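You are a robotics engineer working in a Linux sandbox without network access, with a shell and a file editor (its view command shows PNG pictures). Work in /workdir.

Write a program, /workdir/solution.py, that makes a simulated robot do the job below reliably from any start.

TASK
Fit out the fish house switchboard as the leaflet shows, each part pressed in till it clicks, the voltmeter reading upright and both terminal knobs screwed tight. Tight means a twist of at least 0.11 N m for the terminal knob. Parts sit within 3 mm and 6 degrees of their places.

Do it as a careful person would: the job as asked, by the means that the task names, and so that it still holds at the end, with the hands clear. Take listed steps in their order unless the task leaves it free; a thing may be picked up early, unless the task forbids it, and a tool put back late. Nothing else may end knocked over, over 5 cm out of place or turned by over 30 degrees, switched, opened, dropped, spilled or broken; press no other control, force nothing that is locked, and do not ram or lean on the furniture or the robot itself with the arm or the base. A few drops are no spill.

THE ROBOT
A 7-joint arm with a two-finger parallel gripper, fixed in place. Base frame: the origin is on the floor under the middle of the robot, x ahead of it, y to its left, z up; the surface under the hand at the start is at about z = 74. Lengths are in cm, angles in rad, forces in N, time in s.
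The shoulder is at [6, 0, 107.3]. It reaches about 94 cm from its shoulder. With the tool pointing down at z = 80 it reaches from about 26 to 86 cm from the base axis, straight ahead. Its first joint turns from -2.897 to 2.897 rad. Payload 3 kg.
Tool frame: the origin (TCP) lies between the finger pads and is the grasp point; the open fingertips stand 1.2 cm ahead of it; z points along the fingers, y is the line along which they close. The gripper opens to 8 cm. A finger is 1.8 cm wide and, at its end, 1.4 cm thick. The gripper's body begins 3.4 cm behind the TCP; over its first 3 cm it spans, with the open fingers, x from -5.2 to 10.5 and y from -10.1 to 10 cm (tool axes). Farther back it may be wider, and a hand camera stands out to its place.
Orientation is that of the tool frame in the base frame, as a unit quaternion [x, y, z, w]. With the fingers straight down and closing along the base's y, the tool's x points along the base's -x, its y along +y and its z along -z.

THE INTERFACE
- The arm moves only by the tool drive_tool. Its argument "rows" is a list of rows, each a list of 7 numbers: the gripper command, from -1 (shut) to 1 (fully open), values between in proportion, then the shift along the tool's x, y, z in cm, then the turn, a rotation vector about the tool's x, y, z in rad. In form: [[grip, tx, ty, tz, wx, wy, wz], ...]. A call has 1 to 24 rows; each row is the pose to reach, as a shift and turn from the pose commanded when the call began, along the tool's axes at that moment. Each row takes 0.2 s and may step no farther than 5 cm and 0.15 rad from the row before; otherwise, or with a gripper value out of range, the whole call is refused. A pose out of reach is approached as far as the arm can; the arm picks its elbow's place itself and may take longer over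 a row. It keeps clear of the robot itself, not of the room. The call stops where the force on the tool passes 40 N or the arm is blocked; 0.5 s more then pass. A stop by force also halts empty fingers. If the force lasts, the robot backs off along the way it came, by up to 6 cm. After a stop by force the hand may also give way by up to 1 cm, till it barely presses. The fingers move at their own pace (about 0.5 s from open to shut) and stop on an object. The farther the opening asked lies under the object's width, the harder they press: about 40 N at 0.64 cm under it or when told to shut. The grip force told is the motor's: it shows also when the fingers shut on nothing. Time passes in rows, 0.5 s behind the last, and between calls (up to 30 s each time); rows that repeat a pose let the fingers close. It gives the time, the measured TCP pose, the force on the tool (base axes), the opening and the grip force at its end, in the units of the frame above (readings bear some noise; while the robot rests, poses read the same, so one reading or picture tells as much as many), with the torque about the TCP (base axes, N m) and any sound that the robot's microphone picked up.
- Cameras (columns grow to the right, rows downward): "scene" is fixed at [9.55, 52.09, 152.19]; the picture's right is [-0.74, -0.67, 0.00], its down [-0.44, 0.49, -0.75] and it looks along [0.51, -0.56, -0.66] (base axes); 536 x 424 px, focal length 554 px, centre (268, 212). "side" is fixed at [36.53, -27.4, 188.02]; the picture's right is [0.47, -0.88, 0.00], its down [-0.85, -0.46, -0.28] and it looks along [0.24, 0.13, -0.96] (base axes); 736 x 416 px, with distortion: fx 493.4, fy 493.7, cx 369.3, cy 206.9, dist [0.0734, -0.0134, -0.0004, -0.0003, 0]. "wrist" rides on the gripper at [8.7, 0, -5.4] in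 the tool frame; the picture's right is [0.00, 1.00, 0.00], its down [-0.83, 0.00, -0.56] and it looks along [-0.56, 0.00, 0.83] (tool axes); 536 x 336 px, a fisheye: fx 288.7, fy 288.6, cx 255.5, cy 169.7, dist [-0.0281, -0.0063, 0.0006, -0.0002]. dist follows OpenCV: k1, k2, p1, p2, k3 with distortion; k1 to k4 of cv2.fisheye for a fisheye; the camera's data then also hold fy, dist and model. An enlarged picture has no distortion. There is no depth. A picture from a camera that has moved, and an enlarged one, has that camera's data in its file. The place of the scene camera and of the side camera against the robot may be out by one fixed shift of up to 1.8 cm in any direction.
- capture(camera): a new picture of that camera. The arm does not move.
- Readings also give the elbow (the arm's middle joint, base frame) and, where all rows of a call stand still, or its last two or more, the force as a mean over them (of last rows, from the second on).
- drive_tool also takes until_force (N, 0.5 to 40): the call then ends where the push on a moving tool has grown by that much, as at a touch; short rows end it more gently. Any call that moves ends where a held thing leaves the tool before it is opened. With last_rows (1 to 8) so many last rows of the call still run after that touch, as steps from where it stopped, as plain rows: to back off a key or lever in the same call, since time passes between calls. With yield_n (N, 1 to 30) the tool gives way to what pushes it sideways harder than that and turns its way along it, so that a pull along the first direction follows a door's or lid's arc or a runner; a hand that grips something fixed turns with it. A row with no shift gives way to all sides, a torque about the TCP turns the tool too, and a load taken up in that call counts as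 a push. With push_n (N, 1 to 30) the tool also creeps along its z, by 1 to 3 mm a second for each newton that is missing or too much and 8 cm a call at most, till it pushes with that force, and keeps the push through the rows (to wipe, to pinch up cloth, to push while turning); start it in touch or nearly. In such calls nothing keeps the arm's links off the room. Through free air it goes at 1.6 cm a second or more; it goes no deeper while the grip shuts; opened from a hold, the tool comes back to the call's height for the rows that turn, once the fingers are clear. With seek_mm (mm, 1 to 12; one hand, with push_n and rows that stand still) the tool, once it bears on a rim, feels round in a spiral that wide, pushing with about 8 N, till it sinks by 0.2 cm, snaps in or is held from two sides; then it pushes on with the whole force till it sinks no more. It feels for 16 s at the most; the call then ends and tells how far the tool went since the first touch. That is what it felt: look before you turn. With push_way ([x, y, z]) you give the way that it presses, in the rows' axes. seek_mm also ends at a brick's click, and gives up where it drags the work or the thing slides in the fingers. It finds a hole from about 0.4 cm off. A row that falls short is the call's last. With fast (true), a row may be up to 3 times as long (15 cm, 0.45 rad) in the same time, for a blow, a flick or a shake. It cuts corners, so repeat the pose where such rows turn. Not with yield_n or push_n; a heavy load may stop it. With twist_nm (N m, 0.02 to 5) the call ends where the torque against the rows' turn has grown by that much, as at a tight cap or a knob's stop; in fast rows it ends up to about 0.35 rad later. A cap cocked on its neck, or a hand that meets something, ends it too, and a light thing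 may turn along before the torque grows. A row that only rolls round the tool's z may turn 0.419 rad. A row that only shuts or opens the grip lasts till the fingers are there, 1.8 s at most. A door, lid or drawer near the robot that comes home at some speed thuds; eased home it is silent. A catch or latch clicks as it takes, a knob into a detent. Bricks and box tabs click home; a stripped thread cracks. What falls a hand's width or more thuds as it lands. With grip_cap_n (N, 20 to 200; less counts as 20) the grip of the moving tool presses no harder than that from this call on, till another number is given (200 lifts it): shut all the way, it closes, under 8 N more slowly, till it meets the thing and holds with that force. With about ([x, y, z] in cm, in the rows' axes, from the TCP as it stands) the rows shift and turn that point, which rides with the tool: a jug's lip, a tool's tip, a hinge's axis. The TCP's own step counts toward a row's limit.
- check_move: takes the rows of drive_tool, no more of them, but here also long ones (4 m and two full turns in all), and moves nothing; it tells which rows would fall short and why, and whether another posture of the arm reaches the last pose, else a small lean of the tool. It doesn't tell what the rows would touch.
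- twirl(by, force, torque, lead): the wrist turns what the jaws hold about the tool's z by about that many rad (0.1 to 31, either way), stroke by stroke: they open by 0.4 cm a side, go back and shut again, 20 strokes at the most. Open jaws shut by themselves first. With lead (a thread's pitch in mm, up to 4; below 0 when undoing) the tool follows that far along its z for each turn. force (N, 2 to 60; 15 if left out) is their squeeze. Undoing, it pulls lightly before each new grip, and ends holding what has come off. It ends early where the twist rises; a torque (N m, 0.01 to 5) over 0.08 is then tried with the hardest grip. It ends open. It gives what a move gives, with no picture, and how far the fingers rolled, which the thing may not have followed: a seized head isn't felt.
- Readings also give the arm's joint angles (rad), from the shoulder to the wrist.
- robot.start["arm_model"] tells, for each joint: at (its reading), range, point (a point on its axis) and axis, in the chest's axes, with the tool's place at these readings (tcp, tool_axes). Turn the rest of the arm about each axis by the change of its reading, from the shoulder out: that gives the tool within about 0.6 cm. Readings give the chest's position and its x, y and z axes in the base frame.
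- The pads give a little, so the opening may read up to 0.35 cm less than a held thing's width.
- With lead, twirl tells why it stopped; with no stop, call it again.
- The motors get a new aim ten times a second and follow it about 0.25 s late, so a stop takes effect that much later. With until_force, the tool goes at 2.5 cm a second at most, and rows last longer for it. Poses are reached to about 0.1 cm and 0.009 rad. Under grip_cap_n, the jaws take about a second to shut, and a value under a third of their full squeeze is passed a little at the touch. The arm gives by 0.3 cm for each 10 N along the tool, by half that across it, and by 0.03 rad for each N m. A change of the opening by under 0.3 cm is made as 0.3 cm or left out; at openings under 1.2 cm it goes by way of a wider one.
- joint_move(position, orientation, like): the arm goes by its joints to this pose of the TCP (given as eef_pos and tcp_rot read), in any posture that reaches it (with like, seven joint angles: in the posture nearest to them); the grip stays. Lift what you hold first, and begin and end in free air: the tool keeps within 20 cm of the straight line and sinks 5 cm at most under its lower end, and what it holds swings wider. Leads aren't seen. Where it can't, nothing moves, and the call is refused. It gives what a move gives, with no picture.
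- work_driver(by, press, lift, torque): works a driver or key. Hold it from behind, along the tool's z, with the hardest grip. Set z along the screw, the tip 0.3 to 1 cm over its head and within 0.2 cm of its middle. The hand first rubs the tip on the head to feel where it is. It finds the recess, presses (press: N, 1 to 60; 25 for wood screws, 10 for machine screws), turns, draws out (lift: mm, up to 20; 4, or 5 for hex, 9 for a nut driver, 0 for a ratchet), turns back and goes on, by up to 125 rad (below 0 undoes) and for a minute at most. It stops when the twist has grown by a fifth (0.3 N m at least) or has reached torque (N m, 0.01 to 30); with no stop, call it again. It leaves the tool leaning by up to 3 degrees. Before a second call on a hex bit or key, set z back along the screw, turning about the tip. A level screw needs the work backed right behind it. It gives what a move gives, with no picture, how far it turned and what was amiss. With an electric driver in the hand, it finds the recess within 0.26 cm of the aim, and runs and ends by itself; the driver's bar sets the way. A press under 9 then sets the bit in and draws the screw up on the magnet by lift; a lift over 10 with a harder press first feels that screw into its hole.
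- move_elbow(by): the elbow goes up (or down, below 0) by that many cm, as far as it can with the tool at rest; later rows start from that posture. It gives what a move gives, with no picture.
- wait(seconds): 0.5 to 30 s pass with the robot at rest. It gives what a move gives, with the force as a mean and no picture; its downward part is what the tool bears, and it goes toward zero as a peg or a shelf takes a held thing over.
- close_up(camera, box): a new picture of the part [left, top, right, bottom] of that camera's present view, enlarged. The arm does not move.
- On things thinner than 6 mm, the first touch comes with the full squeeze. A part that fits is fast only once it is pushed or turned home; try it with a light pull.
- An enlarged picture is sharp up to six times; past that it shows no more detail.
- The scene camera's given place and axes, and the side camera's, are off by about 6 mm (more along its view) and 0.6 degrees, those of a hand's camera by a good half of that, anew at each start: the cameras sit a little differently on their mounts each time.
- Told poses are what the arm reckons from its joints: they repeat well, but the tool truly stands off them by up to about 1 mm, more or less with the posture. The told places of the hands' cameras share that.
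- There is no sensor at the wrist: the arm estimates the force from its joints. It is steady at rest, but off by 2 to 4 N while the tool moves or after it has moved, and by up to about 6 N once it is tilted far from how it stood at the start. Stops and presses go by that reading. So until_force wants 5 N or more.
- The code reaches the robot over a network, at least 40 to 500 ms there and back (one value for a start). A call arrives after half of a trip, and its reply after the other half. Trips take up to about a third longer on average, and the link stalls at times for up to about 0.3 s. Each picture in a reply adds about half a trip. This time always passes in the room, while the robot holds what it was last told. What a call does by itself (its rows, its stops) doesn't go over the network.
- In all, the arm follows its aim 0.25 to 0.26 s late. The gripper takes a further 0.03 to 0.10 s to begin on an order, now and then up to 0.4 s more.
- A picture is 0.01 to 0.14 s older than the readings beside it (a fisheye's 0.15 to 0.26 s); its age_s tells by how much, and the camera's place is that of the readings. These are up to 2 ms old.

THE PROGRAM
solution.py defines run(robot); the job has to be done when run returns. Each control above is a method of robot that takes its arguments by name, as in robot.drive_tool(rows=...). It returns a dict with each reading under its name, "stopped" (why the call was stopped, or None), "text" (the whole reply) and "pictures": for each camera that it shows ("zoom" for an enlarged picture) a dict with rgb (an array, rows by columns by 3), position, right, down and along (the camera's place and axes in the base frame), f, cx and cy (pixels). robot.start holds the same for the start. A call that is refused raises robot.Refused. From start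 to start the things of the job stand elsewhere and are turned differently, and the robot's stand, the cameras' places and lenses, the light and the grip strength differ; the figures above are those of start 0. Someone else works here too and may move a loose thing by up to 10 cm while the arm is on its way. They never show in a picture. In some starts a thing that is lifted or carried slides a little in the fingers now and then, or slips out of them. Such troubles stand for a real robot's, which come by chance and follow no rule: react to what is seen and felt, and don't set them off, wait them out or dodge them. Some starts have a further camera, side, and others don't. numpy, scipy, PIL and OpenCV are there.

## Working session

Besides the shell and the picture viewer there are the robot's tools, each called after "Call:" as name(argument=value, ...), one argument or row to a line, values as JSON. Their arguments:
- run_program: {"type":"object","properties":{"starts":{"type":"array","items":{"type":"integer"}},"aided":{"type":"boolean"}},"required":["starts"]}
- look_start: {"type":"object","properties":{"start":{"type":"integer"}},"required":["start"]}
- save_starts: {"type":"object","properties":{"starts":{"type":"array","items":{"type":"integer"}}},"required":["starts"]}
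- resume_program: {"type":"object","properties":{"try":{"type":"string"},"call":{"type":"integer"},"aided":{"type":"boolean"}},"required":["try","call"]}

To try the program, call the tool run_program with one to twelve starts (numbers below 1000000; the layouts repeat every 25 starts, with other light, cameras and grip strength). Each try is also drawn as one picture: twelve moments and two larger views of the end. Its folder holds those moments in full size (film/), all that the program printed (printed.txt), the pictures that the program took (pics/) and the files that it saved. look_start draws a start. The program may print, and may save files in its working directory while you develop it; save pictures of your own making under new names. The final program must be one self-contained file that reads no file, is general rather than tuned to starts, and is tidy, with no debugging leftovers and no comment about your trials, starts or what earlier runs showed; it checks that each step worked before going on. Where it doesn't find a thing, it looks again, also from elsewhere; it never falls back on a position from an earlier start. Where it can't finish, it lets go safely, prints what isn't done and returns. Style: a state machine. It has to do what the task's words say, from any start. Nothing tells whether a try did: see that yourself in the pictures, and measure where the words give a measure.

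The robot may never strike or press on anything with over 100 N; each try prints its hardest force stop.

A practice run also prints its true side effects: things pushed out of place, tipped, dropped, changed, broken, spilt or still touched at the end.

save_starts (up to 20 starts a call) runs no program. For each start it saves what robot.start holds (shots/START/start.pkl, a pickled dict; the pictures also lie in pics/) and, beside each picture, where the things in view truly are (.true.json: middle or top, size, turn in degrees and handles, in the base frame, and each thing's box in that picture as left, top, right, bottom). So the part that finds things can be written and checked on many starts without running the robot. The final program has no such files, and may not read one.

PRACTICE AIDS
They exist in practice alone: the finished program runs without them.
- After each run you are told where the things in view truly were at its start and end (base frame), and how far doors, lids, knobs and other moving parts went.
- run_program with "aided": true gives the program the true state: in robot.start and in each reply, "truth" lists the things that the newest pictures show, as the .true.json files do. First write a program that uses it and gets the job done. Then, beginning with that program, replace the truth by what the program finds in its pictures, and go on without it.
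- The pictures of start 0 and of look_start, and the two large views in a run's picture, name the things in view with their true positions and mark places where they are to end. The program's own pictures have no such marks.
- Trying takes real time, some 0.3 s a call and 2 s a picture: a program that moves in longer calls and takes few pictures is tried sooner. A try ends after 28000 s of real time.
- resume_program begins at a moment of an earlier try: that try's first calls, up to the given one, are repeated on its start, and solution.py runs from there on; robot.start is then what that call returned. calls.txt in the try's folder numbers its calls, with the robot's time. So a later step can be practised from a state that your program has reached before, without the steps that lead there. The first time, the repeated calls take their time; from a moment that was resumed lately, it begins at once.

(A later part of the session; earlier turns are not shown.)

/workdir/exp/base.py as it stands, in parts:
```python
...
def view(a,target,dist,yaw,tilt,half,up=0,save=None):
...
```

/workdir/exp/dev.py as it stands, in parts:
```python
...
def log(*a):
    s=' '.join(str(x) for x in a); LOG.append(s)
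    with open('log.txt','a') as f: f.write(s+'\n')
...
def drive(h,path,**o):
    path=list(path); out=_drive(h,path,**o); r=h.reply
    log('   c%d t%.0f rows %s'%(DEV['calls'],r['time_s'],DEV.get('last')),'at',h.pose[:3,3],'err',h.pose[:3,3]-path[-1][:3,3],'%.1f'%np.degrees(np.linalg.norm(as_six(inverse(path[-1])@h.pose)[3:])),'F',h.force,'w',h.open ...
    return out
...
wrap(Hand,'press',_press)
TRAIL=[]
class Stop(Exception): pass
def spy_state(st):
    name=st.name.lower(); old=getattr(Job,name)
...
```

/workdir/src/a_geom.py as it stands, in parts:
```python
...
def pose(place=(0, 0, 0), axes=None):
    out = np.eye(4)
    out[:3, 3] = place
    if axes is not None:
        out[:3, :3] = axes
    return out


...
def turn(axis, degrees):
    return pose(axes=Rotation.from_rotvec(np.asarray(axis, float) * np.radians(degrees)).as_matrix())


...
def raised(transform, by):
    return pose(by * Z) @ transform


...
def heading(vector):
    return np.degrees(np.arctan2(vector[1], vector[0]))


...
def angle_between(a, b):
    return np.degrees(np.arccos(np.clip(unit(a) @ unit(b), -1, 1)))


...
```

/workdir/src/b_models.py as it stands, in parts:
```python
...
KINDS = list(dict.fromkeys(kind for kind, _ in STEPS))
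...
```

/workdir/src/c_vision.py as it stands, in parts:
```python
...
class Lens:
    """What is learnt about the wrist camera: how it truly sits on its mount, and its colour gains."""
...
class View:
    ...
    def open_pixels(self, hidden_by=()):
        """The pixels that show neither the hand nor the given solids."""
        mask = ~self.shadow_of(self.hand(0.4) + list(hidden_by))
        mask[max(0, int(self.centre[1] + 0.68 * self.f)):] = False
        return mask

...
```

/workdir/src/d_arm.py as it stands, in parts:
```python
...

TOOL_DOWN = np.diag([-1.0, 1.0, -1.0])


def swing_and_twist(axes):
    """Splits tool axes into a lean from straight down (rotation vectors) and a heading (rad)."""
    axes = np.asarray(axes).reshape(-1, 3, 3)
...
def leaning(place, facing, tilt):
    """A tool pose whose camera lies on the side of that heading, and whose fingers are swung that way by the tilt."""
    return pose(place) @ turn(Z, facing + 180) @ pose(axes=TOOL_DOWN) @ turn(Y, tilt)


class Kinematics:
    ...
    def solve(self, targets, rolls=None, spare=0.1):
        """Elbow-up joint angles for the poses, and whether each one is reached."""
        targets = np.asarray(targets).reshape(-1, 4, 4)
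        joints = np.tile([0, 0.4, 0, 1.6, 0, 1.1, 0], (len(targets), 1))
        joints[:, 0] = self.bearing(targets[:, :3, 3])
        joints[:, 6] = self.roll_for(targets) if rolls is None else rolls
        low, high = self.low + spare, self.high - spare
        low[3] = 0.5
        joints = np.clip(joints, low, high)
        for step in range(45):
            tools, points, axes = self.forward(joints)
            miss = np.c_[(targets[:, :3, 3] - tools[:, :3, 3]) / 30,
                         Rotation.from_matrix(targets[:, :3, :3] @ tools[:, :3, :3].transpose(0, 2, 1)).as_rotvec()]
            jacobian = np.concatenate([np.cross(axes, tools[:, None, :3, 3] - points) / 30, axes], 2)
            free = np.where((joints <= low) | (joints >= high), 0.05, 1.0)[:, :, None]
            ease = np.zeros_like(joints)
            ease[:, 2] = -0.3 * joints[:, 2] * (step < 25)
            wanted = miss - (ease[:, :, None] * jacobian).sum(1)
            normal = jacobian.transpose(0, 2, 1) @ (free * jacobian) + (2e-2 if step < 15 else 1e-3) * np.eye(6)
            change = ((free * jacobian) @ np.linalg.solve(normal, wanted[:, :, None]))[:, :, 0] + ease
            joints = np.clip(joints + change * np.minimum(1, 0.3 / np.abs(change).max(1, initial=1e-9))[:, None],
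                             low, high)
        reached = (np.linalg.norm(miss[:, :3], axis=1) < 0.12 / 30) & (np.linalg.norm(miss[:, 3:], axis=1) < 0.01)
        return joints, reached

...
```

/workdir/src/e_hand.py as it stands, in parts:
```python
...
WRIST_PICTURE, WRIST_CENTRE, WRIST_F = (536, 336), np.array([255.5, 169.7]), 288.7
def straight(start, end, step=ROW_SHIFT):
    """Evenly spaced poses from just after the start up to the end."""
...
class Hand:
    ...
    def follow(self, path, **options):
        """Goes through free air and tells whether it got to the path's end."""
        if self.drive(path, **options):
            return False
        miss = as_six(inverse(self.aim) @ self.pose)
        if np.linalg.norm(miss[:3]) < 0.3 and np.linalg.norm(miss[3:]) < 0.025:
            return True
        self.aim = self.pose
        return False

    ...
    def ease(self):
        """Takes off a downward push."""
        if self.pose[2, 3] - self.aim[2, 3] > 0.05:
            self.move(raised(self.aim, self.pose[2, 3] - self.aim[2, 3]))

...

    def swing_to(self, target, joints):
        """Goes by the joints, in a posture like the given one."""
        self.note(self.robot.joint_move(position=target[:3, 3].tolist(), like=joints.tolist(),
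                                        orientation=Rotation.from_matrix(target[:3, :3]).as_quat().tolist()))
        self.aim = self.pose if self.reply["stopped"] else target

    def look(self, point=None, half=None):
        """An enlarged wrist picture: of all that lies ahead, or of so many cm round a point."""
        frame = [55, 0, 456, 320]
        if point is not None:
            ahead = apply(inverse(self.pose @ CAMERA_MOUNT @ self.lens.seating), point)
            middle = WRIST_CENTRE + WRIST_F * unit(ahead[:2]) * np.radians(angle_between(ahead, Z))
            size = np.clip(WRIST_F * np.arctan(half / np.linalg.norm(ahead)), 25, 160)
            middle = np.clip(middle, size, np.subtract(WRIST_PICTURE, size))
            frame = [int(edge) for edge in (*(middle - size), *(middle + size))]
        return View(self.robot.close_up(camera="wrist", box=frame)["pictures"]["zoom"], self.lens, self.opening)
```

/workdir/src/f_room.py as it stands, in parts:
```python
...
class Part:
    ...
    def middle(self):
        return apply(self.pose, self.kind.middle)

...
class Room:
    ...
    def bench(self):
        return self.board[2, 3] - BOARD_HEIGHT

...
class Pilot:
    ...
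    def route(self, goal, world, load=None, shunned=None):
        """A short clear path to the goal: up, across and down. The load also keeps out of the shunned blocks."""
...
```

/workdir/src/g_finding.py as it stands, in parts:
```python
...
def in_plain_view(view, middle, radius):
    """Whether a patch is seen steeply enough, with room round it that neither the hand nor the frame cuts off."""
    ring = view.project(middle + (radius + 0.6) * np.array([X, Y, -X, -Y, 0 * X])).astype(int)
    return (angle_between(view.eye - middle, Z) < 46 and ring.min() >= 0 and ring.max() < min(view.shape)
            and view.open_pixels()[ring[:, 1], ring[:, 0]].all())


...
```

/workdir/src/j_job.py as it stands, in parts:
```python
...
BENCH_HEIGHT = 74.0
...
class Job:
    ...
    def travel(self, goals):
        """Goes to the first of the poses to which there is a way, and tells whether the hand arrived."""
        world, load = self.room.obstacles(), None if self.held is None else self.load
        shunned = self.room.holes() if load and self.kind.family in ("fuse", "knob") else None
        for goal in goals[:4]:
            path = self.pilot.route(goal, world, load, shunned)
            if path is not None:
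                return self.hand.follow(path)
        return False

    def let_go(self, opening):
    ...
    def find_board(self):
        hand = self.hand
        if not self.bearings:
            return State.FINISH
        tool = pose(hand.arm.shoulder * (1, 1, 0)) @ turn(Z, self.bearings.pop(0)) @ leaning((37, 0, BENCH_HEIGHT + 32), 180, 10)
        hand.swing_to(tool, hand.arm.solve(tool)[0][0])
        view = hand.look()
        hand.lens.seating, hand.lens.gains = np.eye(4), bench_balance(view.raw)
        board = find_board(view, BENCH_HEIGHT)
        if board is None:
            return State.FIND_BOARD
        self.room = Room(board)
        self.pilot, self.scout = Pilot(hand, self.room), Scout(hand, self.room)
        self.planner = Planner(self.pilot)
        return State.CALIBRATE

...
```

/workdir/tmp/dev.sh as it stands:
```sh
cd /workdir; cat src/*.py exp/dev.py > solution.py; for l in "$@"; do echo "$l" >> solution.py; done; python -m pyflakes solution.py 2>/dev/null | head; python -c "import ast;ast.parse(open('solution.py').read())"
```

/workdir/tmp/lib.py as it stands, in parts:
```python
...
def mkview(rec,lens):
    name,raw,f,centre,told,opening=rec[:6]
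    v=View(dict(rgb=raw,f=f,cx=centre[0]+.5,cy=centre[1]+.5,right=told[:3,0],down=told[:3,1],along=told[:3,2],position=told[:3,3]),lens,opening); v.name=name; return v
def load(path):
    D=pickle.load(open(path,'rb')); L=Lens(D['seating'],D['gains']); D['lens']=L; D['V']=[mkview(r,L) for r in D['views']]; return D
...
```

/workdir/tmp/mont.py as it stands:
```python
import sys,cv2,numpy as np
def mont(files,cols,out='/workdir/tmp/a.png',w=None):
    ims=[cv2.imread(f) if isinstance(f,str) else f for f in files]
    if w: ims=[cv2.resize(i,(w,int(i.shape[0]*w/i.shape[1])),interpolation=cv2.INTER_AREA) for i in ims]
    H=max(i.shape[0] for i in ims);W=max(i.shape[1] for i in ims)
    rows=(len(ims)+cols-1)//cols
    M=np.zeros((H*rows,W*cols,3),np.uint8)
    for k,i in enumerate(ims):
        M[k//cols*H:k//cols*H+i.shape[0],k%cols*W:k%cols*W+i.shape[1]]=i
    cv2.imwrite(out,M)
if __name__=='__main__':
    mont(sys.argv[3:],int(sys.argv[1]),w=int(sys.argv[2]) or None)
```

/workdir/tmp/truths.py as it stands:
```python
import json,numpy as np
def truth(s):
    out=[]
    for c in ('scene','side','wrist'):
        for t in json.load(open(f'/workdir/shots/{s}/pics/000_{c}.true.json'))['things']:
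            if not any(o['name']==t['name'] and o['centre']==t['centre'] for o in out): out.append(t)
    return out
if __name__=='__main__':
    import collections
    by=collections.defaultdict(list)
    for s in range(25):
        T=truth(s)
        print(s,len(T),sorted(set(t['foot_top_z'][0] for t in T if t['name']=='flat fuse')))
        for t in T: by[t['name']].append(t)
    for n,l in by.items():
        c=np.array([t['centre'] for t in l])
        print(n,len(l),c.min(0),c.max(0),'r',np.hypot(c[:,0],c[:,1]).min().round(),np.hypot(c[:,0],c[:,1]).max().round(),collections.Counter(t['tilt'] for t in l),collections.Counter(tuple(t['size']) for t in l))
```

```bash
cd /workdir && cut -c1-220 runs/017_start0/log.txt
```

```text
FIND_BOARD c0 t0 cpu0
   c2 look v0
    board fit [ 0.16  0.16 -0.12] 0.22 0.93 len 316 [ 64.   -12.43  78.08]
CALIBRATE c2 t2 cpu1
   c3 t6 rows 11 at [70.16 -8.68 89.58] err [-0.04 -0.07 -0.04] 0.1 F [-3.1 -0.6  0.7] w 7.99 q [-0.1  1.   1.8  0.6]  
   c4 look v1 [63.97 -5.43 78.08] 17
   c5 t9 rows 9 at [ 62.95 -25.91  94.65] err [-0.04  0.04 -0.01] 0.3 F [ 2.7  0.6 -0.7] w 7.99 q [-0.3  1.9  0.9 -0.1]  
   c6 look v2 [ 64.03 -19.43  78.08] 17
   c7 t13 rows 15 at [ 64.56 -25.3   94.63] err [ 0.03  0.07 -0.03] 0.2 F [ 1.7 -0.9 -0.1] w 7.99 q [-0.5  1.8  0.9  1.4]  
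   c8 look v3 [ 64.03 -19.43  78.08] 17
   c9 t16 rows 8 at [ 64.27 -10.36  89.71] err [-0.    0.01  0.09] 0.2 F [-2.4 -0.3  0.1] w 7.99 q [-0.1  1.8  1.4  0.7]  
   c10 look v4 [63.97 -5.43 78.08] 17
    cal [ 0.41 -0.   -0.12 -0.1  -0.08 -0.01] [ 63.93 -11.98  78.17] -89.87 0.95
    cal [ 0.41  0.   -0.12 -0.08 -0.09 -0.01] [ 63.93 -11.98  78.17] -89.87 0.95
SURVEY c10 t16 cpu2
   c11 t21 rows 15 at [ 69.9  -10.91 101.45] err [-0.03  0.01 -0.02] 0.1 F [ 1.2 -0.5 -0.1] w 7.99 q [-0.2  1.7  1.  -0. ]  
   c12 look v5
    leaflet (array([ 4.51, 21.79, -4.16]), np.float64(-0.6))
   c13 look v6 [59.69  6.6  74.97] 4.042543926104652
    recognise at [59.69  6.6  74.97] -> None
   c14 look v7 [68.71 14.29 74.97] 4.584987989781808
    recognise at [68.71 14.29 74.97] -> blue rocker [68.48 14.01 75.17] sl83 y-43
   c15 look v8 [ 60.48 -29.48  74.97] 3
    recognise at [ 60.48 -29.48  74.97] -> None
   c16 look v9 [ 62.04 -34.25  74.97] 3
    recognise at [ 62.04 -34.25  74.97] -> black knob [ 62.1  -34.42  74.86] sl0 y-5
   c17 look v10 [ 75.82 -32.94  74.97] 7.511581871027745
    recognise at [ 75.82 -32.94  74.97] -> fuse cover [ 75.8  -32.66  75.16] sl0 y113
   c18 look v11 [78.3   2.65 74.97] 3
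    recognise at [78.3   2.65 74.97] -> voltmeter [79.2   3.4  75.78] sl0 y40
   c19 look v12 [77.71 -4.   74.97] 3
    recognise at [77.71 -4.   74.97] -> red fuse [78.04 -4.21 74.2 ] sl89 y104
SURVEY c19 t21 cpu9
   c20 t31 rows 7 at [ 68.92 -41.55 101.41] err [-0.01  0.05 -0.06] 0.3 F [1.6 0.4 0.6] w 7.99 q [-0.3  1.1  1.3 -0.1]  
   c21 look v13
   c22 look v14 [ 60.78 -29.36  74.97] 3.115040446723544
    recognise at [ 60.78 -29.36  74.97] -> None
   c23 look v15 [ 58.64 -39.08  74.97] 7.594731285405871
    recognise at [ 58.64 -39.08  74.97] -> None
   c24 look v16 [ 67.58 -52.35  74.97] 3.0055205126026707
    recognise at [ 67.58 -52.35  74.97] -> red knob [ 67.69 -52.26  74.86] sl0 y0
SURVEY c24 t31 cpu10
   c25 t36 rows 6 at [ 47.6  -49.28 101.65] err [-0.04  0.06  0.03] 0.2 F [ 0.1  0.9 -0.3] w 7.99 q [-0.4  1.2  1.7 -0.1]  
   c26 look v17
   c27 look v18 [ 54.78 -38.9   75.77] 9
    rack fit [ 0.15 -0.09 -0.02] 0.06 0.95 len 65 [ 54.93 -38.99  75.75]
   c28 look v19 [ 45.61 -26.1   74.97] 3
    recognise at [ 45.61 -26.1   74.97] -> blue fuse [ 45.68 -25.92  74.21] sl89 y44
   c29 look v20 [ 36.85 -34.2   74.97] 3
    recognise at [ 36.85 -34.2   74.97] -> yellow fuse [ 36.77 -34.09  74.21] sl89 y40
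   c30 look v21 [ 43.16 -31.95  74.97] 3
    recognise at [ 43.16 -31.95  74.97] -> blue fuse [ 43.17 -31.74  74.21] sl89 y-35
   c31 look v22 [ 51.65 -26.46  74.97] 4.156126385954014
    recognise at [ 51.65 -26.46  74.97] -> red rocker [ 51.71 -26.7   75.17] sl83 y-143
   c32 look v23 [ 48.12 -33.47  74.97] 3
    recognise at [ 48.12 -33.47  74.97] -> yellow fuse [ 48.2  -33.34  74.21] sl89 y24
SURVEY c32 t36 cpu18
   c33 t47 rows 8 at [ 49.25 -13.6  101.63] err [-0.05  0.13 -0.  ] 0.1 F [ 0.1 -1.5 -0.4] w 7.99 q [-0.2  2.1  1.4 -0. ]  
   c34 look v24
   c35 look v25 [46.9   9.61 74.97] 4.314306835663546
    recognise at [46.9   9.61 74.97] -> relay [46.77  8.6  75.37] sl90 y31
   c36 look v26 [46.04  0.23 74.97] 3.8557172787414578
    recognise at [46.04  0.23 74.97] -> green rocker [46.08 -0.14 75.17] sl83 y73
   c37 look v27 [60.5   6.67 74.97] 4.487785001714551
    recognise at [60.5   6.67 74.97] -> power outlet [59.75  5.39 75.76] sl0 y2
SURVEY c37 t47 cpu22
   c38 t56 rows 9 at [ 48.85  23.66 101.63] err [ 0.07 -0.06 -0.01] 0.2 F [1.5 0.  0.1] w 7.99 q [0.2 2.  1.4 0. ]  
   c39 look v28
   c40 look v29 [60.64 25.74 74.97] 4.147110978426754
    recognise at [60.64 25.74 74.97] -> USB charger [59.69 25.47 75.78] sl0 y-153
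SURVEY c40 t56 cpu24
   c41 t60 rows 5 at [ 68.04  19.31 101.49] err [-0.    0.06  0.01] 0.2 F [-0.2 -0.5  0.6] w 7.99 q [0.1 1.7 1.1 0. ]  
   c42 look v30
   c43 look v31 [77.74 18.39 74.97] 3.9628607043060624
    recognise at [77.74 18.39 74.97] -> relay [77.94 18.28 75.37] sl90 y-179
   c44 look v32 [89.6   5.47 74.97] 9.16127806307347
    recognise at [89.6   5.47 74.97] -> None
   c45 look v33 [88.35 25.26 74.97] 4.975686872879791
    recognise at [88.35 25.26 74.97] -> lamp [87.78 25.06 75.71] sl81 y23
SURVEY c45 t60 cpu27
   c46 t69 rows 15 at [ 63.44 -38.16  94.54] err [-0.    0.03 -0.05] 0.2 F [-1.  -0.5 -0.7] w 7.99 q [-0.2  0.9  1.7 -0.1]  
   c47 look v34
SURVEY c47 t69 cpu27
SURVEY c47 t69 cpu27
   c48 t74 rows 18 at [76.27 30.81 94.25] err [ 0.02 -0.12  0.08] 0.2 F [ 0.4  0.6 -0.1] w 7.99 q [0.1 1.1 1.2 0. ]  
   c49 look v35
SURVEY c49 t74 cpu27
   c50 t77 rows 5 at [76.11  9.82 94.18] err [0.02 0.14 0.01] 0.1 F [ 0.6 -0.5  0.5] w 7.99 q [0.  1.5 1.  0. ]  
   c51 look v36
SURVEY c51 t77 cpu28
   c52 t80 rows 5 at [ 76.15 -11.4   94.1 ] err [-0.01  0.09 -0.06] 0.3 F [0.6 0.4 0.8] w 7.99 q [-0.1  1.5  1.  -0. ]  
   c53 look v37
SURVEY c53 t80 cpu28
   c54 t82 rows 5 at [ 76.49 -32.67  94.26] err [0.06 0.09 0.1 ] 0.2 F [1.6 0.5 0. ] w 7.99 q [-0.1  1.   1.2 -0. ]  
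   c55 look v38
SURVEY c55 t82 cpu28
   c56 t88 rows 21 at [ 76.93 -50.48  93.57] err [0.08 0.22 0.03] 0.3 F [ 3.2 -0.2  0.2] w 7.99 q [ 0.1  0.6  1.  -2.4]  
   c57 look v39
SURVEY c57 t88 cpu29
   c58 t92 rows 5 at [ 55.97 -50.44  93.6 ] err [0.16 0.01 0.01] 0.3 F [1.9 0.9 0.3] w 7.99 q [-0.   1.8  0.5 -2.2]  
   c59 look v40
   c60 look v41 [ 55.3  -45.45  74.97] 5.160832571290174
    recognise at [ 55.3  -45.45  74.97] -> None
SURVEY c60 t92 cpu29
   c61 t94 rows 5 at [ 54.52 -28.9   93.61] err [0.06 0.01 0.01] 0.3 F [ 2.7 -0.6 -0.4] w 7.99 q [-0.   2.4  0.3 -2. ]  
   c62 look v42
   c63 look v43 [ 60.51 -28.92  74.97] 3
    recognise at [ 60.51 -28.92  74.97] -> red fuse [ 60.89 -29.14  74.21] sl89 y157
SURVEY c63 t94 cpu30
CHOOSE c63 t94 cpu30
  >> 0 red fuse [78.04 -4.21 74.2 ] sl89 y104 -> bench [51.05 19.79 74.24] tilt 0 width None
APPROACH c63 t94 cpu31
   c64 t99 rows 10 at [78.12 -4.21 80.38] err [ 0.08 -0.    0.01] 0.5 F [-0.7 -0.3 -0.7] w 3.6 q [ 0.4  1.4  0.9 -3. ]  
   c65 look v44 [78.04 -4.21 74.2 ] 2.8596323032349593
    look_again red fuse [78.04 -4.21 74.2 ] sl89 y104 -> red fuse [78.04 -4.09 74.2 ] sl89 y103 0.94
GRASP c65 t99 cpu31
   c66 t101 rows 1 at [78.06 -4.14 80.34] err [ 0.02 -0.05 -0.03] 0.3 F [ 0.  -0.3 -1.2] w 3.6 q [ 0.4  1.4  0.9 -3. ]  
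   c67 t104 rows 5u at [78.12 -4.12 75.43] err [ 0.08 -0.03  0.01] 0.4 F [ 0.6  0.8 -0.5] w 3.6 q [ 0.4  1.4  0.8 -2.9]  
   c68 t105 rows 2 at [78.05 -4.12 75.24] err [ 0.01 -0.03  0.27] 0.0 F [-3.1  0.9  5.8] w 3.6 q [ 0.4  1.4  0.8 -2.9]  
   c69 t106 rows 1 at [78.06 -4.12 75.24] err [ 0.02 -0.03 -0.02] 0.1 F [0.4 0.9 0.1] w 3.6 q [ 0.4  1.4  0.8 -2.9]  
   c70 t107 rows 1 at [78.06 -4.13 75.24] err [ 0.02 -0.04 -0.02] 0.1 F [ 0.7  0.9 -0.3] w 1.77 q [ 0.4  1.4  0.8 -2.9]  
CARRY c70 t107 cpu31
   c71 t108 rows 2 at [77.99 -4.11 80.35] err [-0.05 -0.02 -0.05] 0.1 F [ 1.2  0.6 -0.2] w 1.77 q [ 0.4  1.4  0.9 -3. ]  
   c72 t111 rows 12 at [50.9  19.92 80.37] err [ 0.02 -0.05 -0.03] 0.3 F [1.8 1.  0.3] w 1.77 q [ 0.6  2.4  0.5 -2.8]  
SET_DOWN c72 t111 cpu31
   c73 t114 rows 5u at [50.9  19.92 75.49] err [ 0.02 -0.05 -0.02] 0.3 F [0.8 1.3 1.4] w 1.77 q [ 0.5  2.3  0.4 -2.7]  
   c74 t115 rows 3 at [50.88 19.97 75.24] err [-0.    0.    0.28] 0.2 F [-1.1 -1.8 10.6] w 1.77 q [ 0.5  2.3  0.4 -2.7]  
   c75 t116 rows 1 at [50.87 19.99 75.24] err [-0.01  0.02  0.  ] 0.2 F [1.4 1.3 1.2] w 1.77 q [ 0.5  2.3  0.4 -2.7]  
   c76 t117 rows 1 at [50.88 19.98 75.24] err [-0.    0.01  0.  ] 0.2 F [1.2 1.1 0.8] w 3.57 q [ 0.5  2.3  0.4 -2.7]  
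   c77 t118 rows 1 at [50.86 19.9  77.97] err [-0.02 -0.07  0.  ] 0.2 F [ 1.9 -0.4  0.5] w 3.57 q [ 0.5  2.4  0.4 -2.8]  
CHOOSE c77 t118 cpu31
  >> 0 red fuse [50.85 20.   74.24] sl89 y134 -> rack [ 53.13 -34.79  75.75] tilt 52 width 1.88
APPROACH c77 t118 cpu31
   c78 t122 rows 17 at [50.19 20.74 80.6 ] err [ 0.05  0.02 -0.02] 0.2 F [ 1.9  0.6 -1.9] w 3.16 q [ 0.1  2.3  1.  -0.5]  
   c79 look v45 [50.85 20.   74.24] 2.8596323032349593
    look_again red fuse [50.85 20.   74.24] sl89 y134 -> red fuse [50.83 20.08 74.24] sl89 y120 1.00
CHOOSE c79 t122 cpu31
  >> 0 red fuse [50.83 20.08 74.24] sl89 y120 -> rack [ 53.13 -34.79  75.75] tilt 52 width 1.88
APPROACH c79 t122 cpu32
   c80 t124 rows 2 at [50.35 20.92 80.59] err [ 0.02 -0.04 -0.03] 0.2 F [ 1.7  2.  -0.7] w 3.16 q [ 0.1  2.2  1.1 -0.5]  
   c81 look v46 [50.83 20.08 74.24] 2.8596323032349593
    look_again red fuse [50.83 20.08 74.24] sl89 y120 -> red fuse [50.93 20.02 74.24] sl89 y120 1.00
GRASP c81 t124 cpu32
   c82 t125 rows 1 at [50.43 20.85 80.6 ] err [-0.   -0.05 -0.02] 0.3 F [ 1.4  1.9 -0.7] w 3.16 q [ 0.1  2.2  1.1 -0.5]  
   c83 t128 rows 5u at [50.45 20.87 75.69] err [ 0.02 -0.03 -0.01] 0.3 F [ 2.9  0.8 -1. ] w 3.16 q [ 0.1  2.2  1.1 -0.4]  
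   c84 t129 rows 2 at [50.48 20.85 75.46] err [ 0.05 -0.05  0.21] 0.2 F [1.6 0.  5.4] w 3.2 q [ 0.1  2.2  1.1 -0.4]  
   c85 t130 rows 1 at [50.47 20.85 75.46] err [ 0.04 -0.05 -0.02] 0.2 F [ 2.8  0.8 -0.1] w 3.2 q [ 0.1  2.2  1.1 -0.4]  
   c86 t131 rows 1 at [50.47 20.85 75.46] err [ 0.04 -0.05 -0.02] 0.2 F [ 3.   0.8 -0.4] w 1.8 q [ 0.1  2.2  1.1 -0.4]  
CARRY c86 t131 cpu32
   c87 t132 rows 2 at [50.38 20.84 80.63] err [-0.05 -0.06 -0.01] 0.2 F [ 2.9  1.4 -2. ] w 1.8 q [ 0.1  2.2  1.1 -0.5]  
   c89 t138 rows 1 at [ 52.   -34.91  78.57] err [ 0.07 -0.12  0.01] 0.3 F [1.3 0.9 0.6] w 1.8 q [ 0.2  2.  -0.4  0.5]  
STAND_IN_RACK c89 t138 cpu32
   c90 t141 rows 7 at [ 52.   -34.81  77.32] err [ 0.07 -0.02  0.16] 0.2 F [2.3 0.4 3.7] w 1.8 q [ 0.2  2.1 -0.4  0.4]  
    probe -> [0. 0. 0.] height 0.31
   c91 t142 rows 1 at [ 51.99 -34.81  77.33] err [ 0.06 -0.02  0.01] 0.3 F [2.  0.8 1.4] w 1.8 q [ 0.2  2.1 -0.4  0.4]  
   c92 t143 rows 1 at [ 51.99 -34.81  77.33] err [ 0.06 -0.02  0.01] 0.3 F [2.1 0.6 1. ] w 3.2 q [ 0.2  2.1 -0.4  0.4]  
   c93 t144 rows 1 at [ 51.92 -34.79  79.97] err [-0.01  0.   -0.08] 0.2 F [ 2.1  0.5 -1.1] w 3.2 q [ 0.2  2.  -0.4  0.6]  
CHOOSE c93 t144 cpu32
  >> 0 red fuse [ 53.13 -34.79  76.04] sl0 y90 -> board [ 63.55 -20.03  79.57] tilt 0 width 0.48
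APPROACH c93 t144 cpu32
   c94 t146 rows 19 at [ 52.52 -34.71  81.95] err [-0.61  0.08  1.58] 48.5 F [ 1.3  0.6 -0.5] w 1.8 q [ 0.1  1.6 -0.6  1.3]  
   c95 t147 rows 1 at [ 52.39 -34.6   83.48] err [-0.13  0.11 -0.97] 0.6 F [ 2.3  0.9 -0.6] w 1.8 q [ 0.1  1.6 -0.6  1.3]  
SURVEY c95 t147 cpu32
   c96 t149 rows 6 at [ 52.41 -34.33  83.8 ] err [ -4.08  -4.1  -11.79] 39.3 F [ 1.6  0.7 -0.2] w 7.99 q [ 0.1  1.6 -0.6  1.4]  
SURVEY c96 t149 cpu32
SURVEY c96 t149 cpu32
   c97 t151 rows 18 at [ 58.35 -14.92  87.37] err [-15.9  -50.32 -10.19] 70.5 F [1.8 1.1 0.1] w 7.99 q [-0.2  1.8 -0.6  1.3]  
SURVEY c97 t151 cpu32
   c98 t152 rows 9 at [ 58.75 -14.04  87.5 ] err [-19.34 -29.71 -10.06] 33.7 F [1.9 1.1 0.6] w 7.99 q [-0.3  1.8 -0.6  1.3]  
SURVEY c98 t152 cpu33
   c99 t153 rows 6 at [ 59.02 -13.92  87.62] err [-20.81  -7.56  -9.93] 28.3 F [1.4 0.8 0.3] w 7.99 q [-0.3  1.8 -0.6  1.3]  
SURVEY c99 t153 cpu33
   c100 t154 rows 6 at [ 59.32 -14.2   87.73] err [-19.15  14.1   -9.82] 31.6 F [ 1.7  1.  -0.3] w 7.99 q [-0.3  1.7 -0.6  1.3]  
SURVEY c100 t154 cpu33
   c101 t155 rows 11 at [ 59.86 -15.86  87.97] err [-14.67  36.64  -9.57] 65.1 F [ 0.8  1.1 -0.5] w 7.99 q [-0.3  1.7 -0.6  1.3]  
SURVEY c101 t155 cpu33
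   c102 t156 rows 9 at [ 59.67 -16.84  88.15] err [-1.53 35.34 -9.44] 47.3 F [1.6 0.7 0.3] w 7.99 q [-0.3  1.7 -0.6  1.3]  
SURVEY c102 t156 cpu33
   c103 t157 rows 6 at [ 59.65 -17.06  88.16] err [-0.46 12.22 -9.44] 36.4 F [ 1.4  1.  -0.4] w 7.99 q [-0.3  1.7 -0.6  1.3]  
SURVEY c103 t157 cpu33
   c104 t158 rows 4 at [ 59.54 -16.77  88.29] err [  1.32 -10.29  -9.31] 26.7 F [2.1 0.5 0. ] w 7.99 q [-0.3  1.7 -0.6  1.3]  
SURVEY c104 t158 cpu33
   c105 t159 rows 8 at [ 59.15 -14.76  88.72] err [  3.37 -30.32  -8.89] 31.4 F [ 2.  -0.2  0.5] w 7.99 q [-0.4  1.8 -0.6  1.3]  
SURVEY c105 t159 cpu33
   c106 t160 rows 12 at [ 58.69 -11.57  89.2 ] err [  4.89 -48.37  -8.41] 44.1 F [ 1.9 -0.6 -0.4] w 7.99 q [-0.4  1.8 -0.6  1.3]  
SURVEY c106 t160 cpu33
   c107 t161 rows 15 at [54.58 -4.14 90.62] err [ 21.84 -40.03  -7.04] 50.5 F [ 1.2  0.9 -0.7] w 7.99 q [-0.7  2.  -0.6  1.4]  
SURVEY c107 t161 cpu34
   c108 t162 rows 7 at [53.85 -3.37 90.9 ] err [ 18.72 -18.72  -6.75] 26.9 F [ 1.4  0.9 -0.3] w 7.99 q [-0.7  2.  -0.6  1.4]  
SURVEY c108 t162 cpu34
   c109 t163 rows 5 at [53.65 -3.42 90.9 ] err [14.68  3.34 -6.75] 29.6 F [ 1.5  0.4 -0.2] w 7.99 q [-0.7  2.  -0.6  1.4]  
SURVEY c109 t163 cpu34
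   c110 t164 rows 8 at [53.21 -4.32 91.22] err [12.06 25.91 -6.42] 50.4 F [ 1.   1.5 -1.5] w 7.99 q [-0.8  2.  -0.6  1.4]  
SURVEY c110 t164 cpu34
   c111 t165 rows 12 at [52.76 -5.8  91.56] err [10.79 47.5  -6.08] 61.0 F [ 1.9  2.  -1.2] w 7.99 q [-0.8  2.  -0.6  1.4]  
SURVEY c111 t165 cpu34
SURVEY c111 t165 cpu34
   c112 t166 rows 11 at [53.17 -4.86 91.82] err [-21.09 -40.26  -9.74] 58.1 F [ 0.5  1.2 -0.4] w 7.99 q [-0.8  2.  -0.6  1.4]  
SURVEY c112 t166 cpu34
   c113 t167 rows 8 at [53.41 -4.67 92.  ] err [-24.69 -20.32  -9.56] 21.8 F [ 1.1  1.1 -0.6] w 7.99 q [-0.8  2.  -0.6  1.4]  
SURVEY c113 t167 cpu34
   c114 t168 rows 7 at [53.69 -4.61 92.27] err [-26.14   1.76  -9.28] 22.0 F [ 1.2  1.4 -0.4] w 7.99 q [-0.8  2.  -0.6  1.4]  
SURVEY c114 t168 cpu34
   c115 t169 rows 8 at [54.03 -5.   92.46] err [-24.44  23.31  -9.09] 21.2 F [1.7 1.1 0.1] w 7.99 q [-0.8  2.  -0.6  1.4]  
SURVEY c115 t169 cpu34
   c116 t170 rows 12 at [54.78 -6.98 93.04] err [-19.76  45.53  -8.5 ] 55.3 F [ 2.5  0.8 -0.4] w 7.99 q [-0.8  2.  -0.6  1.3]  
SURVEY c116 t170 cpu35
   c117 t171 rows 11 at [54.83 -7.61 93.26] err [-6.36 44.58 -8.33] 52.0 F [ 1.5  0.2 -0.3] w 7.99 q [-0.8  2.  -0.6  1.3]  
SURVEY c117 t171 cpu35
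   c118 t172 rows 5 at [54.83 -7.68 93.24] err [-2.5  20.68 -8.36] 20.7 F [ 1.2  0.4 -0.2] w 7.99 q [-0.8  2.  -0.6  1.3]  
SURVEY c118 t172 cpu35
   c119 t173 rows 4 at [54.84 -7.7  93.25] err [-0.45 -1.12 -8.35] 26.2 F [ 1.3  0.4 -0.2] w 7.99 q [-0.8  2.  -0.6  1.3]  
SURVEY c119 t173 cpu35
   c120 t174 rows 7 at [54.76 -7.35 93.37] err [  1.61 -21.61  -8.24] 45.2 F [ 1.3 -0.9  0.1] w 7.99 q [-0.8  2.  -0.6  1.3]  
SURVEY c120 t174 cpu35
   c121 t175 rows 10 at [54.66 -6.19 93.66] err [  0.85 -42.98  -7.95] 36.2 F [1.7 0.  0.1] w 7.99 q [-0.9  2.  -0.6  1.3]  
SURVEY c121 t175 cpu35
   c122 t176 rows 11 at [53.6  -4.28 94.2 ] err [ 20.85 -40.16  -7.46] 46.7 F [ 2.2  0.  -0.1] w 7.99 q [-0.9  2.  -0.6  1.3]  
SURVEY c122 t176 cpu35
   c123 t177 rows 7 at [52.83 -3.6  94.63] err [ 17.7  -18.94  -7.02] 24.4 F [ 2.6  0.7 -0.7] w 7.99 q [-1.   2.1 -0.6  1.3]  
SURVEY c123 t177 cpu35
   c124 t178 rows 5 at [52.41 -3.67 94.68] err [16.35  2.79 -6.97] 19.9 F [3.  0.1 0.4] w 7.99 q [-1.   2.1 -0.6  1.3]  
SURVEY c124 t178 cpu35
   c125 t179 rows 7 at [51.26 -5.43 95.32] err [12.57 23.23 -6.32] 28.3 F [ 2.9  1.4 -0.7] w 7.99 q [-1.1  2.1 -0.6  1.3]  
SURVEY c125 t179 cpu36
   c126 t180 rows 11 at [50.42 -8.47 95.99] err [10.49 42.73 -5.65] 36.4 F [ 2.4  0.9 -1.2] w 7.99 q [-1.2  2.1 -0.6  1.3]  
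SURVEY c126 t180 cpu36
CHOOSE c126 t180 cpu36
FINISH c126 t180 cpu37
   c127 t183 rows 4 at [50.33 -8.49 96.09] err [ 3.78 -1.96 -5.53] 22.8 F [ 2.3  0.7 -1. ] w 7.99 q [-1.2  2.1 -0.6  1.3]  
```

```bash
cd /workdir && ls runs/017_start0/pics | head -8; ls runs/017_start0 | head -8; cat runs/017_start0/pics/$(ls runs/017_start0/pics | grep json | sed -n 9p); python - <<'E'
import pickle,numpy as np
print(pickle.load(open('shots/0/start.pkl','rb'))['arm_model']['range'])
E
cat >> tmp/lib.py <<'E'
class Rb: Refused=Exception
def state(path):
    class U(pickle.Unpickler):
        def persistent_load(s,p): return KINDS[p[1]] if p[0]=='kind' else None if p[0]=='robot' else globals()[p[1]]
    return U(open(path,'rb')).load()[0]
def state_at(d,call):
    return state([f for f in sorted(glob.glob(d+'/st_*.pkl')) if int(f.split('st_')[-1][:4])<=call][-1])
def picfiles(d): return sorted(glob.glob(f'{d}/pics/*zoom*.png'),key=lambda f:int(f.split('/')[-1].split('_')[0]))
def runview(d,n):
    V=pickle.load(open(d+'/views.pkl','rb')); r=V[n]; F=picfiles(d)
    return mkview((r[0],cv2.imread(F[n+len(F)-len(V)])[:,:,::-1].copy(),*r[2:6]),Lens(r[6],r[7]))
def sheet(ims,cols=4,w=380,out='/workdir/tmp/a.png'):
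    ims=[cv2.resize(i,(w,w*i.shape[0]//i.shape[1]),interpolation=cv2.INTER_AREA) for i in ims]; ims+=[ims[0]*0]*(-len(ims)%cols)
    cv2.imwrite(out,np.vstack([np.hstack(ims[i:i+cols]) for i in range(0,len(ims),cols)]))
def rundir(a): return sorted(glob.glob('/workdir/runs/*'+a))[-1] if '_' in a else sorted(glob.glob('/workdir/runs/*_start'+a))[-1]
E
cat > tmp/pv.py <<'E'
from lib import *
d=rundir(sys.argv[1]); ims=[]
for n in map(int,sys.argv[2:]):
    im=runview(d,n).raw[:,:,::-1].copy(); cv2.putText(im,str(n),(5,30),0,1,(0,255,255),2); ims.append(im)
sheet(ims,min(4,len(ims)),380 if len(ims)>2 else 536)
E
cd tmp; python pv.py 0 5 6 8 14 15 13 41 43
```

```text
000_scene.json
000_scene.png
000_side.json
000_side.png
000_wrist.json
000_wrist.png
002_zoom.json
002_zoom.png
calls.txt
film
film.png
log.txt
pics
printed.txt
solution.py
st_0010_survey.pkl
{"position": [61.32, -9.44, 106.79], "right": [0.168, 0.9858, 0.0004], "down": [0.8149, -0.1391, 0.5626], "along": [0.5547, -0.0941, -0.8267], "f": 257.9, "cx": 267.8, "cy": 285.5, "age_s": 0.218}[[-2.86234, 2.86234], [-1.72788, 1.72788], [-2.86234, 2.86234], [0.10472, 3.03687], [-2.86234, 2.86234], [-0.57596, 3.12414], [-3.64774, 2.07694]]
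```

View /workdir/tmp/a.png

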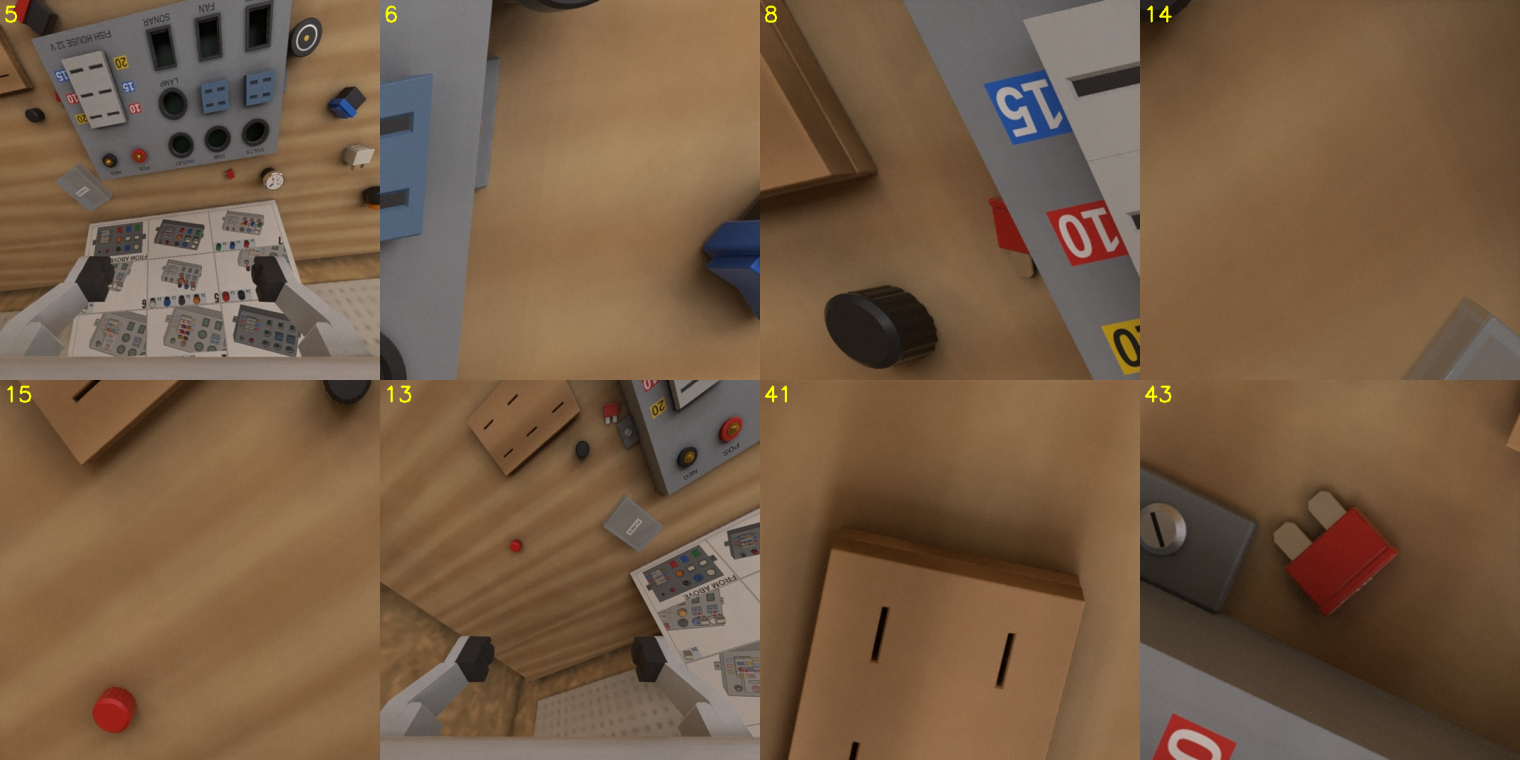

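```bash
cd /workdir && python - <<'E'
p='src/e_hand.py'; s=open(p).read()
s=s.replace('''            middle = np.clip(middle, size, np.subtract(WRIST_PICTURE, size))
            frame = [int(edge) for edge in (*(middle - size), *(middle + size))]
''','''            middle = np.clip(middle, (size, 12), np.subtract(WRIST_PICTURE, (size, 12)))
            sizes = np.array([size, min(size, middle[1], WRIST_PICTURE[1] - middle[1])])
            frame = [int(edge) for edge in (*(middle - sizes), *(middle + sizes))]
''')
s=s.replace('''        """Goes through free air and tells whether it got to the path's end."""
        if self.drive(path, **options):''','''        """Goes through free air, comes to rest, and tells whether it got to the path's end."""
        if self.drive(path + path[-1:] * (0 if options else 2), **options):''')
s=s.replace('''    def swing_to(self, target, joints):
        """Goes by the joints, in a posture like the given one."""
''','''    def is_tangled(self):
        """Whether the wrist has flipped over, so that straight moves would run into its stops."""
        return self.joints[5] < 0 or abs(self.joints[4]) > 2.5

    def swing_to(self, target):
        """Goes by the joints, into the usual posture."""
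        joints = self.arm.solve(target)[0][0]
''')
open(p,'w').write(s)
p='src/d_arm.py'; s=open(p).read()
s=s.replace('''        low[3] = 0.5
''','''        low[3], low[4], high[4], low[5] = ELBOW_BEND, -WRIST_SWIVEL, WRIST_SWIVEL, WRIST_BEND
''')
s=s.replace('''TOOL_DOWN = np.diag([-1.0, 1.0, -1.0])
''','''TOOL_DOWN = np.diag([-1.0, 1.0, -1.0])

# The elbow and the wrist stay bent by this much (rad), since the arm may flip over where they are straight.
ELBOW_BEND, WRIST_BEND, WRIST_SWIVEL = 0.5, 0.22, 2.0
''')
s=s.replace('''            ease[:, 2] = -0.3 * joints[:, 2] * (step < 25)''','''            ease[:, 2] = -0.3 * joints[:, 2] * (step < 35)''')
s=s.replace('''np.linalg.norm(miss[:, 3:], axis=1) < 0.01)
        return joints, reached''','''np.linalg.norm(miss[:, 3:], axis=1) < 0.01)
        return joints, reached & (np.abs(joints[:, 2]) < 0.3)''')
open(p,'w').write(s)
p='src/g_finding.py'; s=open(p).read()
s=s.replace('''    return (angle_between(view.eye - middle, Z) < 46 and ring.min() >= 0 and ring.max() < min(view.shape)
            and view.open_pixels()[ring[:, 1], ring[:, 0]].all())''','''    return (angle_between(view.eye - middle, Z) < 46 and ring.min() >= 0 and ring.max() < min(view.shape)
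            and ring[-1, 1] > view.centre[1] - 0.7 * view.f and view.open_pixels()[ring[:, 1], ring[:, 0]].all())''')
open(p,'w').write(s)
p='src/j_job.py'; s=open(p).read()
s=s.replace('''        tool = pose(hand.arm.shoulder * (1, 1, 0)) @ turn(Z, self.bearings.pop(0)) @ leaning((37, 0, BENCH_HEIGHT + 32), 180, 10)
        hand.swing_to(tool, hand.arm.solve(tool)[0][0])
''','''        hand.swing_to(self.aloft(self.bearings.pop(0)))
''')
s=s.replace('''        for goal in goals[:4]:
            path = self.pilot.route(goal, world, load, shunned)
            if path is not None:
                return self.hand.follow(path)
        return False
''','''        for untangle in (self.hand.is_tangled(), True):
            if untangle:
                self.untangle()
            path = next(filter(None, (self.pilot.route(goal, world, load, shunned) for goal in goals[:4])), None)
            if path is None:
                return False
            if self.hand.follow(path):
                return True
            if self.hand.reply["stopped"]:
                return False
        return False

    def aloft(self, bearing):
        """A pose high over the near side of the bench."""
        return pose(self.hand.arm.shoulder * (1, 1, 0)) @ turn(Z, bearing) @ leaning((37, 0, BENCH_HEIGHT + 32), 180, 10)

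    def untangle(self):
        hand = self.hand
        hand.follow(straight(hand.aim, raised(hand.aim, max(0, BENCH_HEIGHT + 22 - hand.aim[2, 3]))))
        hand.swing_to(self.aloft(heading(self.room.board[:3, 3] - hand.arm.shoulder)))
''')
open(p,'w').write(s)
p='exp/dev.py'; s=open(p).read()
s=s.replace("""'q',h.joints[[2,3,5,6]].round(1),""","""*(['q',h.joints.round(1),'dq',(h.arm.solve(h.pose,h.joints[6:])[0][0]-h.joints).round(1)[[2,4,5]]] if len(path)>7 else []),""")
s=s.replace("TRAIL=[]\n","TRAIL=[]\nwrap(Job,'untangle',lambda o,j: (log('    UNTANGLE'),TRAIL.append('UNTANGLE@%d'%DEV['calls'])))\n")
open(p,'w').write(s)
E
cd tmp; export OMP_NUM_THREADS=1; (timeout 560 python plansim.py 0 1 2 3 4 5 6 7 8 9 10 11 12 > o0.txt 2>&1 &  timeout 560 python plansim.py 13 14 15 16 17 18 19 20 21 22 23 24 > o1.txt 2>&1; wait); cat o0.txt o1.txt | sed 's/be[0-9]*~*\.//g; s/ra52\.//g; s/bo\. *//g'
```

```text
0 n=42 cpu 21 max 1.0 
1 n=47 cpu 24 max 1.7 
2 n=41 cpu 24 max 1.9 FAIL green rocker [(array([-11.,  14.]), 83)]  
3 n=42 cpu 26 max 1.7 FAIL relay [(array([-29.,  21.]), 89)]  
4 n=41 cpu 21 max 1.2 
5 n=43 cpu 23 max 1.7 
6 n=44 cpu 24 max 1.8 
7 n=43 cpu 23 max 1.5 
8 n=40 cpu 21 max 1.6 NOROUTE 
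9 n=40 cpu 19 max 0.8 NOROUTE 
10 n=42 cpu 29 max 6.3 FAIL voltmeter [(array([-26.,  29.]), 89)]  
11 n=42 cpu 24 max 2.1 C
12 n=41 cpu 25 max 6.6 CFAIL voltmeter [(array([-30.,  26.]), 88)]  
13 n=42 cpu 20 max 1.5 
14 n=40 cpu 18 max 1.2 
15 n=42 cpu 21 max 1.0 
16 n=41 cpu 24 max 1.1 
17 n=43 cpu 22 max 1.6 
18 n=43 cpu 27 max 1.9 NOROUTE NOROUTE C
19 n=43 cpu 24 max 1.1 NOROUTE 
20 n=35 cpu 23 max 2.0 FAIL blue fuse [(array([-0., 14.]), 81)]  FAIL relay [(array([-9., 14.]), 84)]  
21 n=45 cpu 24 max 1.6 
22 n=46 cpu 25 max 1.5 
23 n=44 cpu 24 max 1.7 
24 n=42 cpu 22 max 1.8 
```

```bash
cd /workdir && sh tmp/dev.sh
```

```text
(no output)
```

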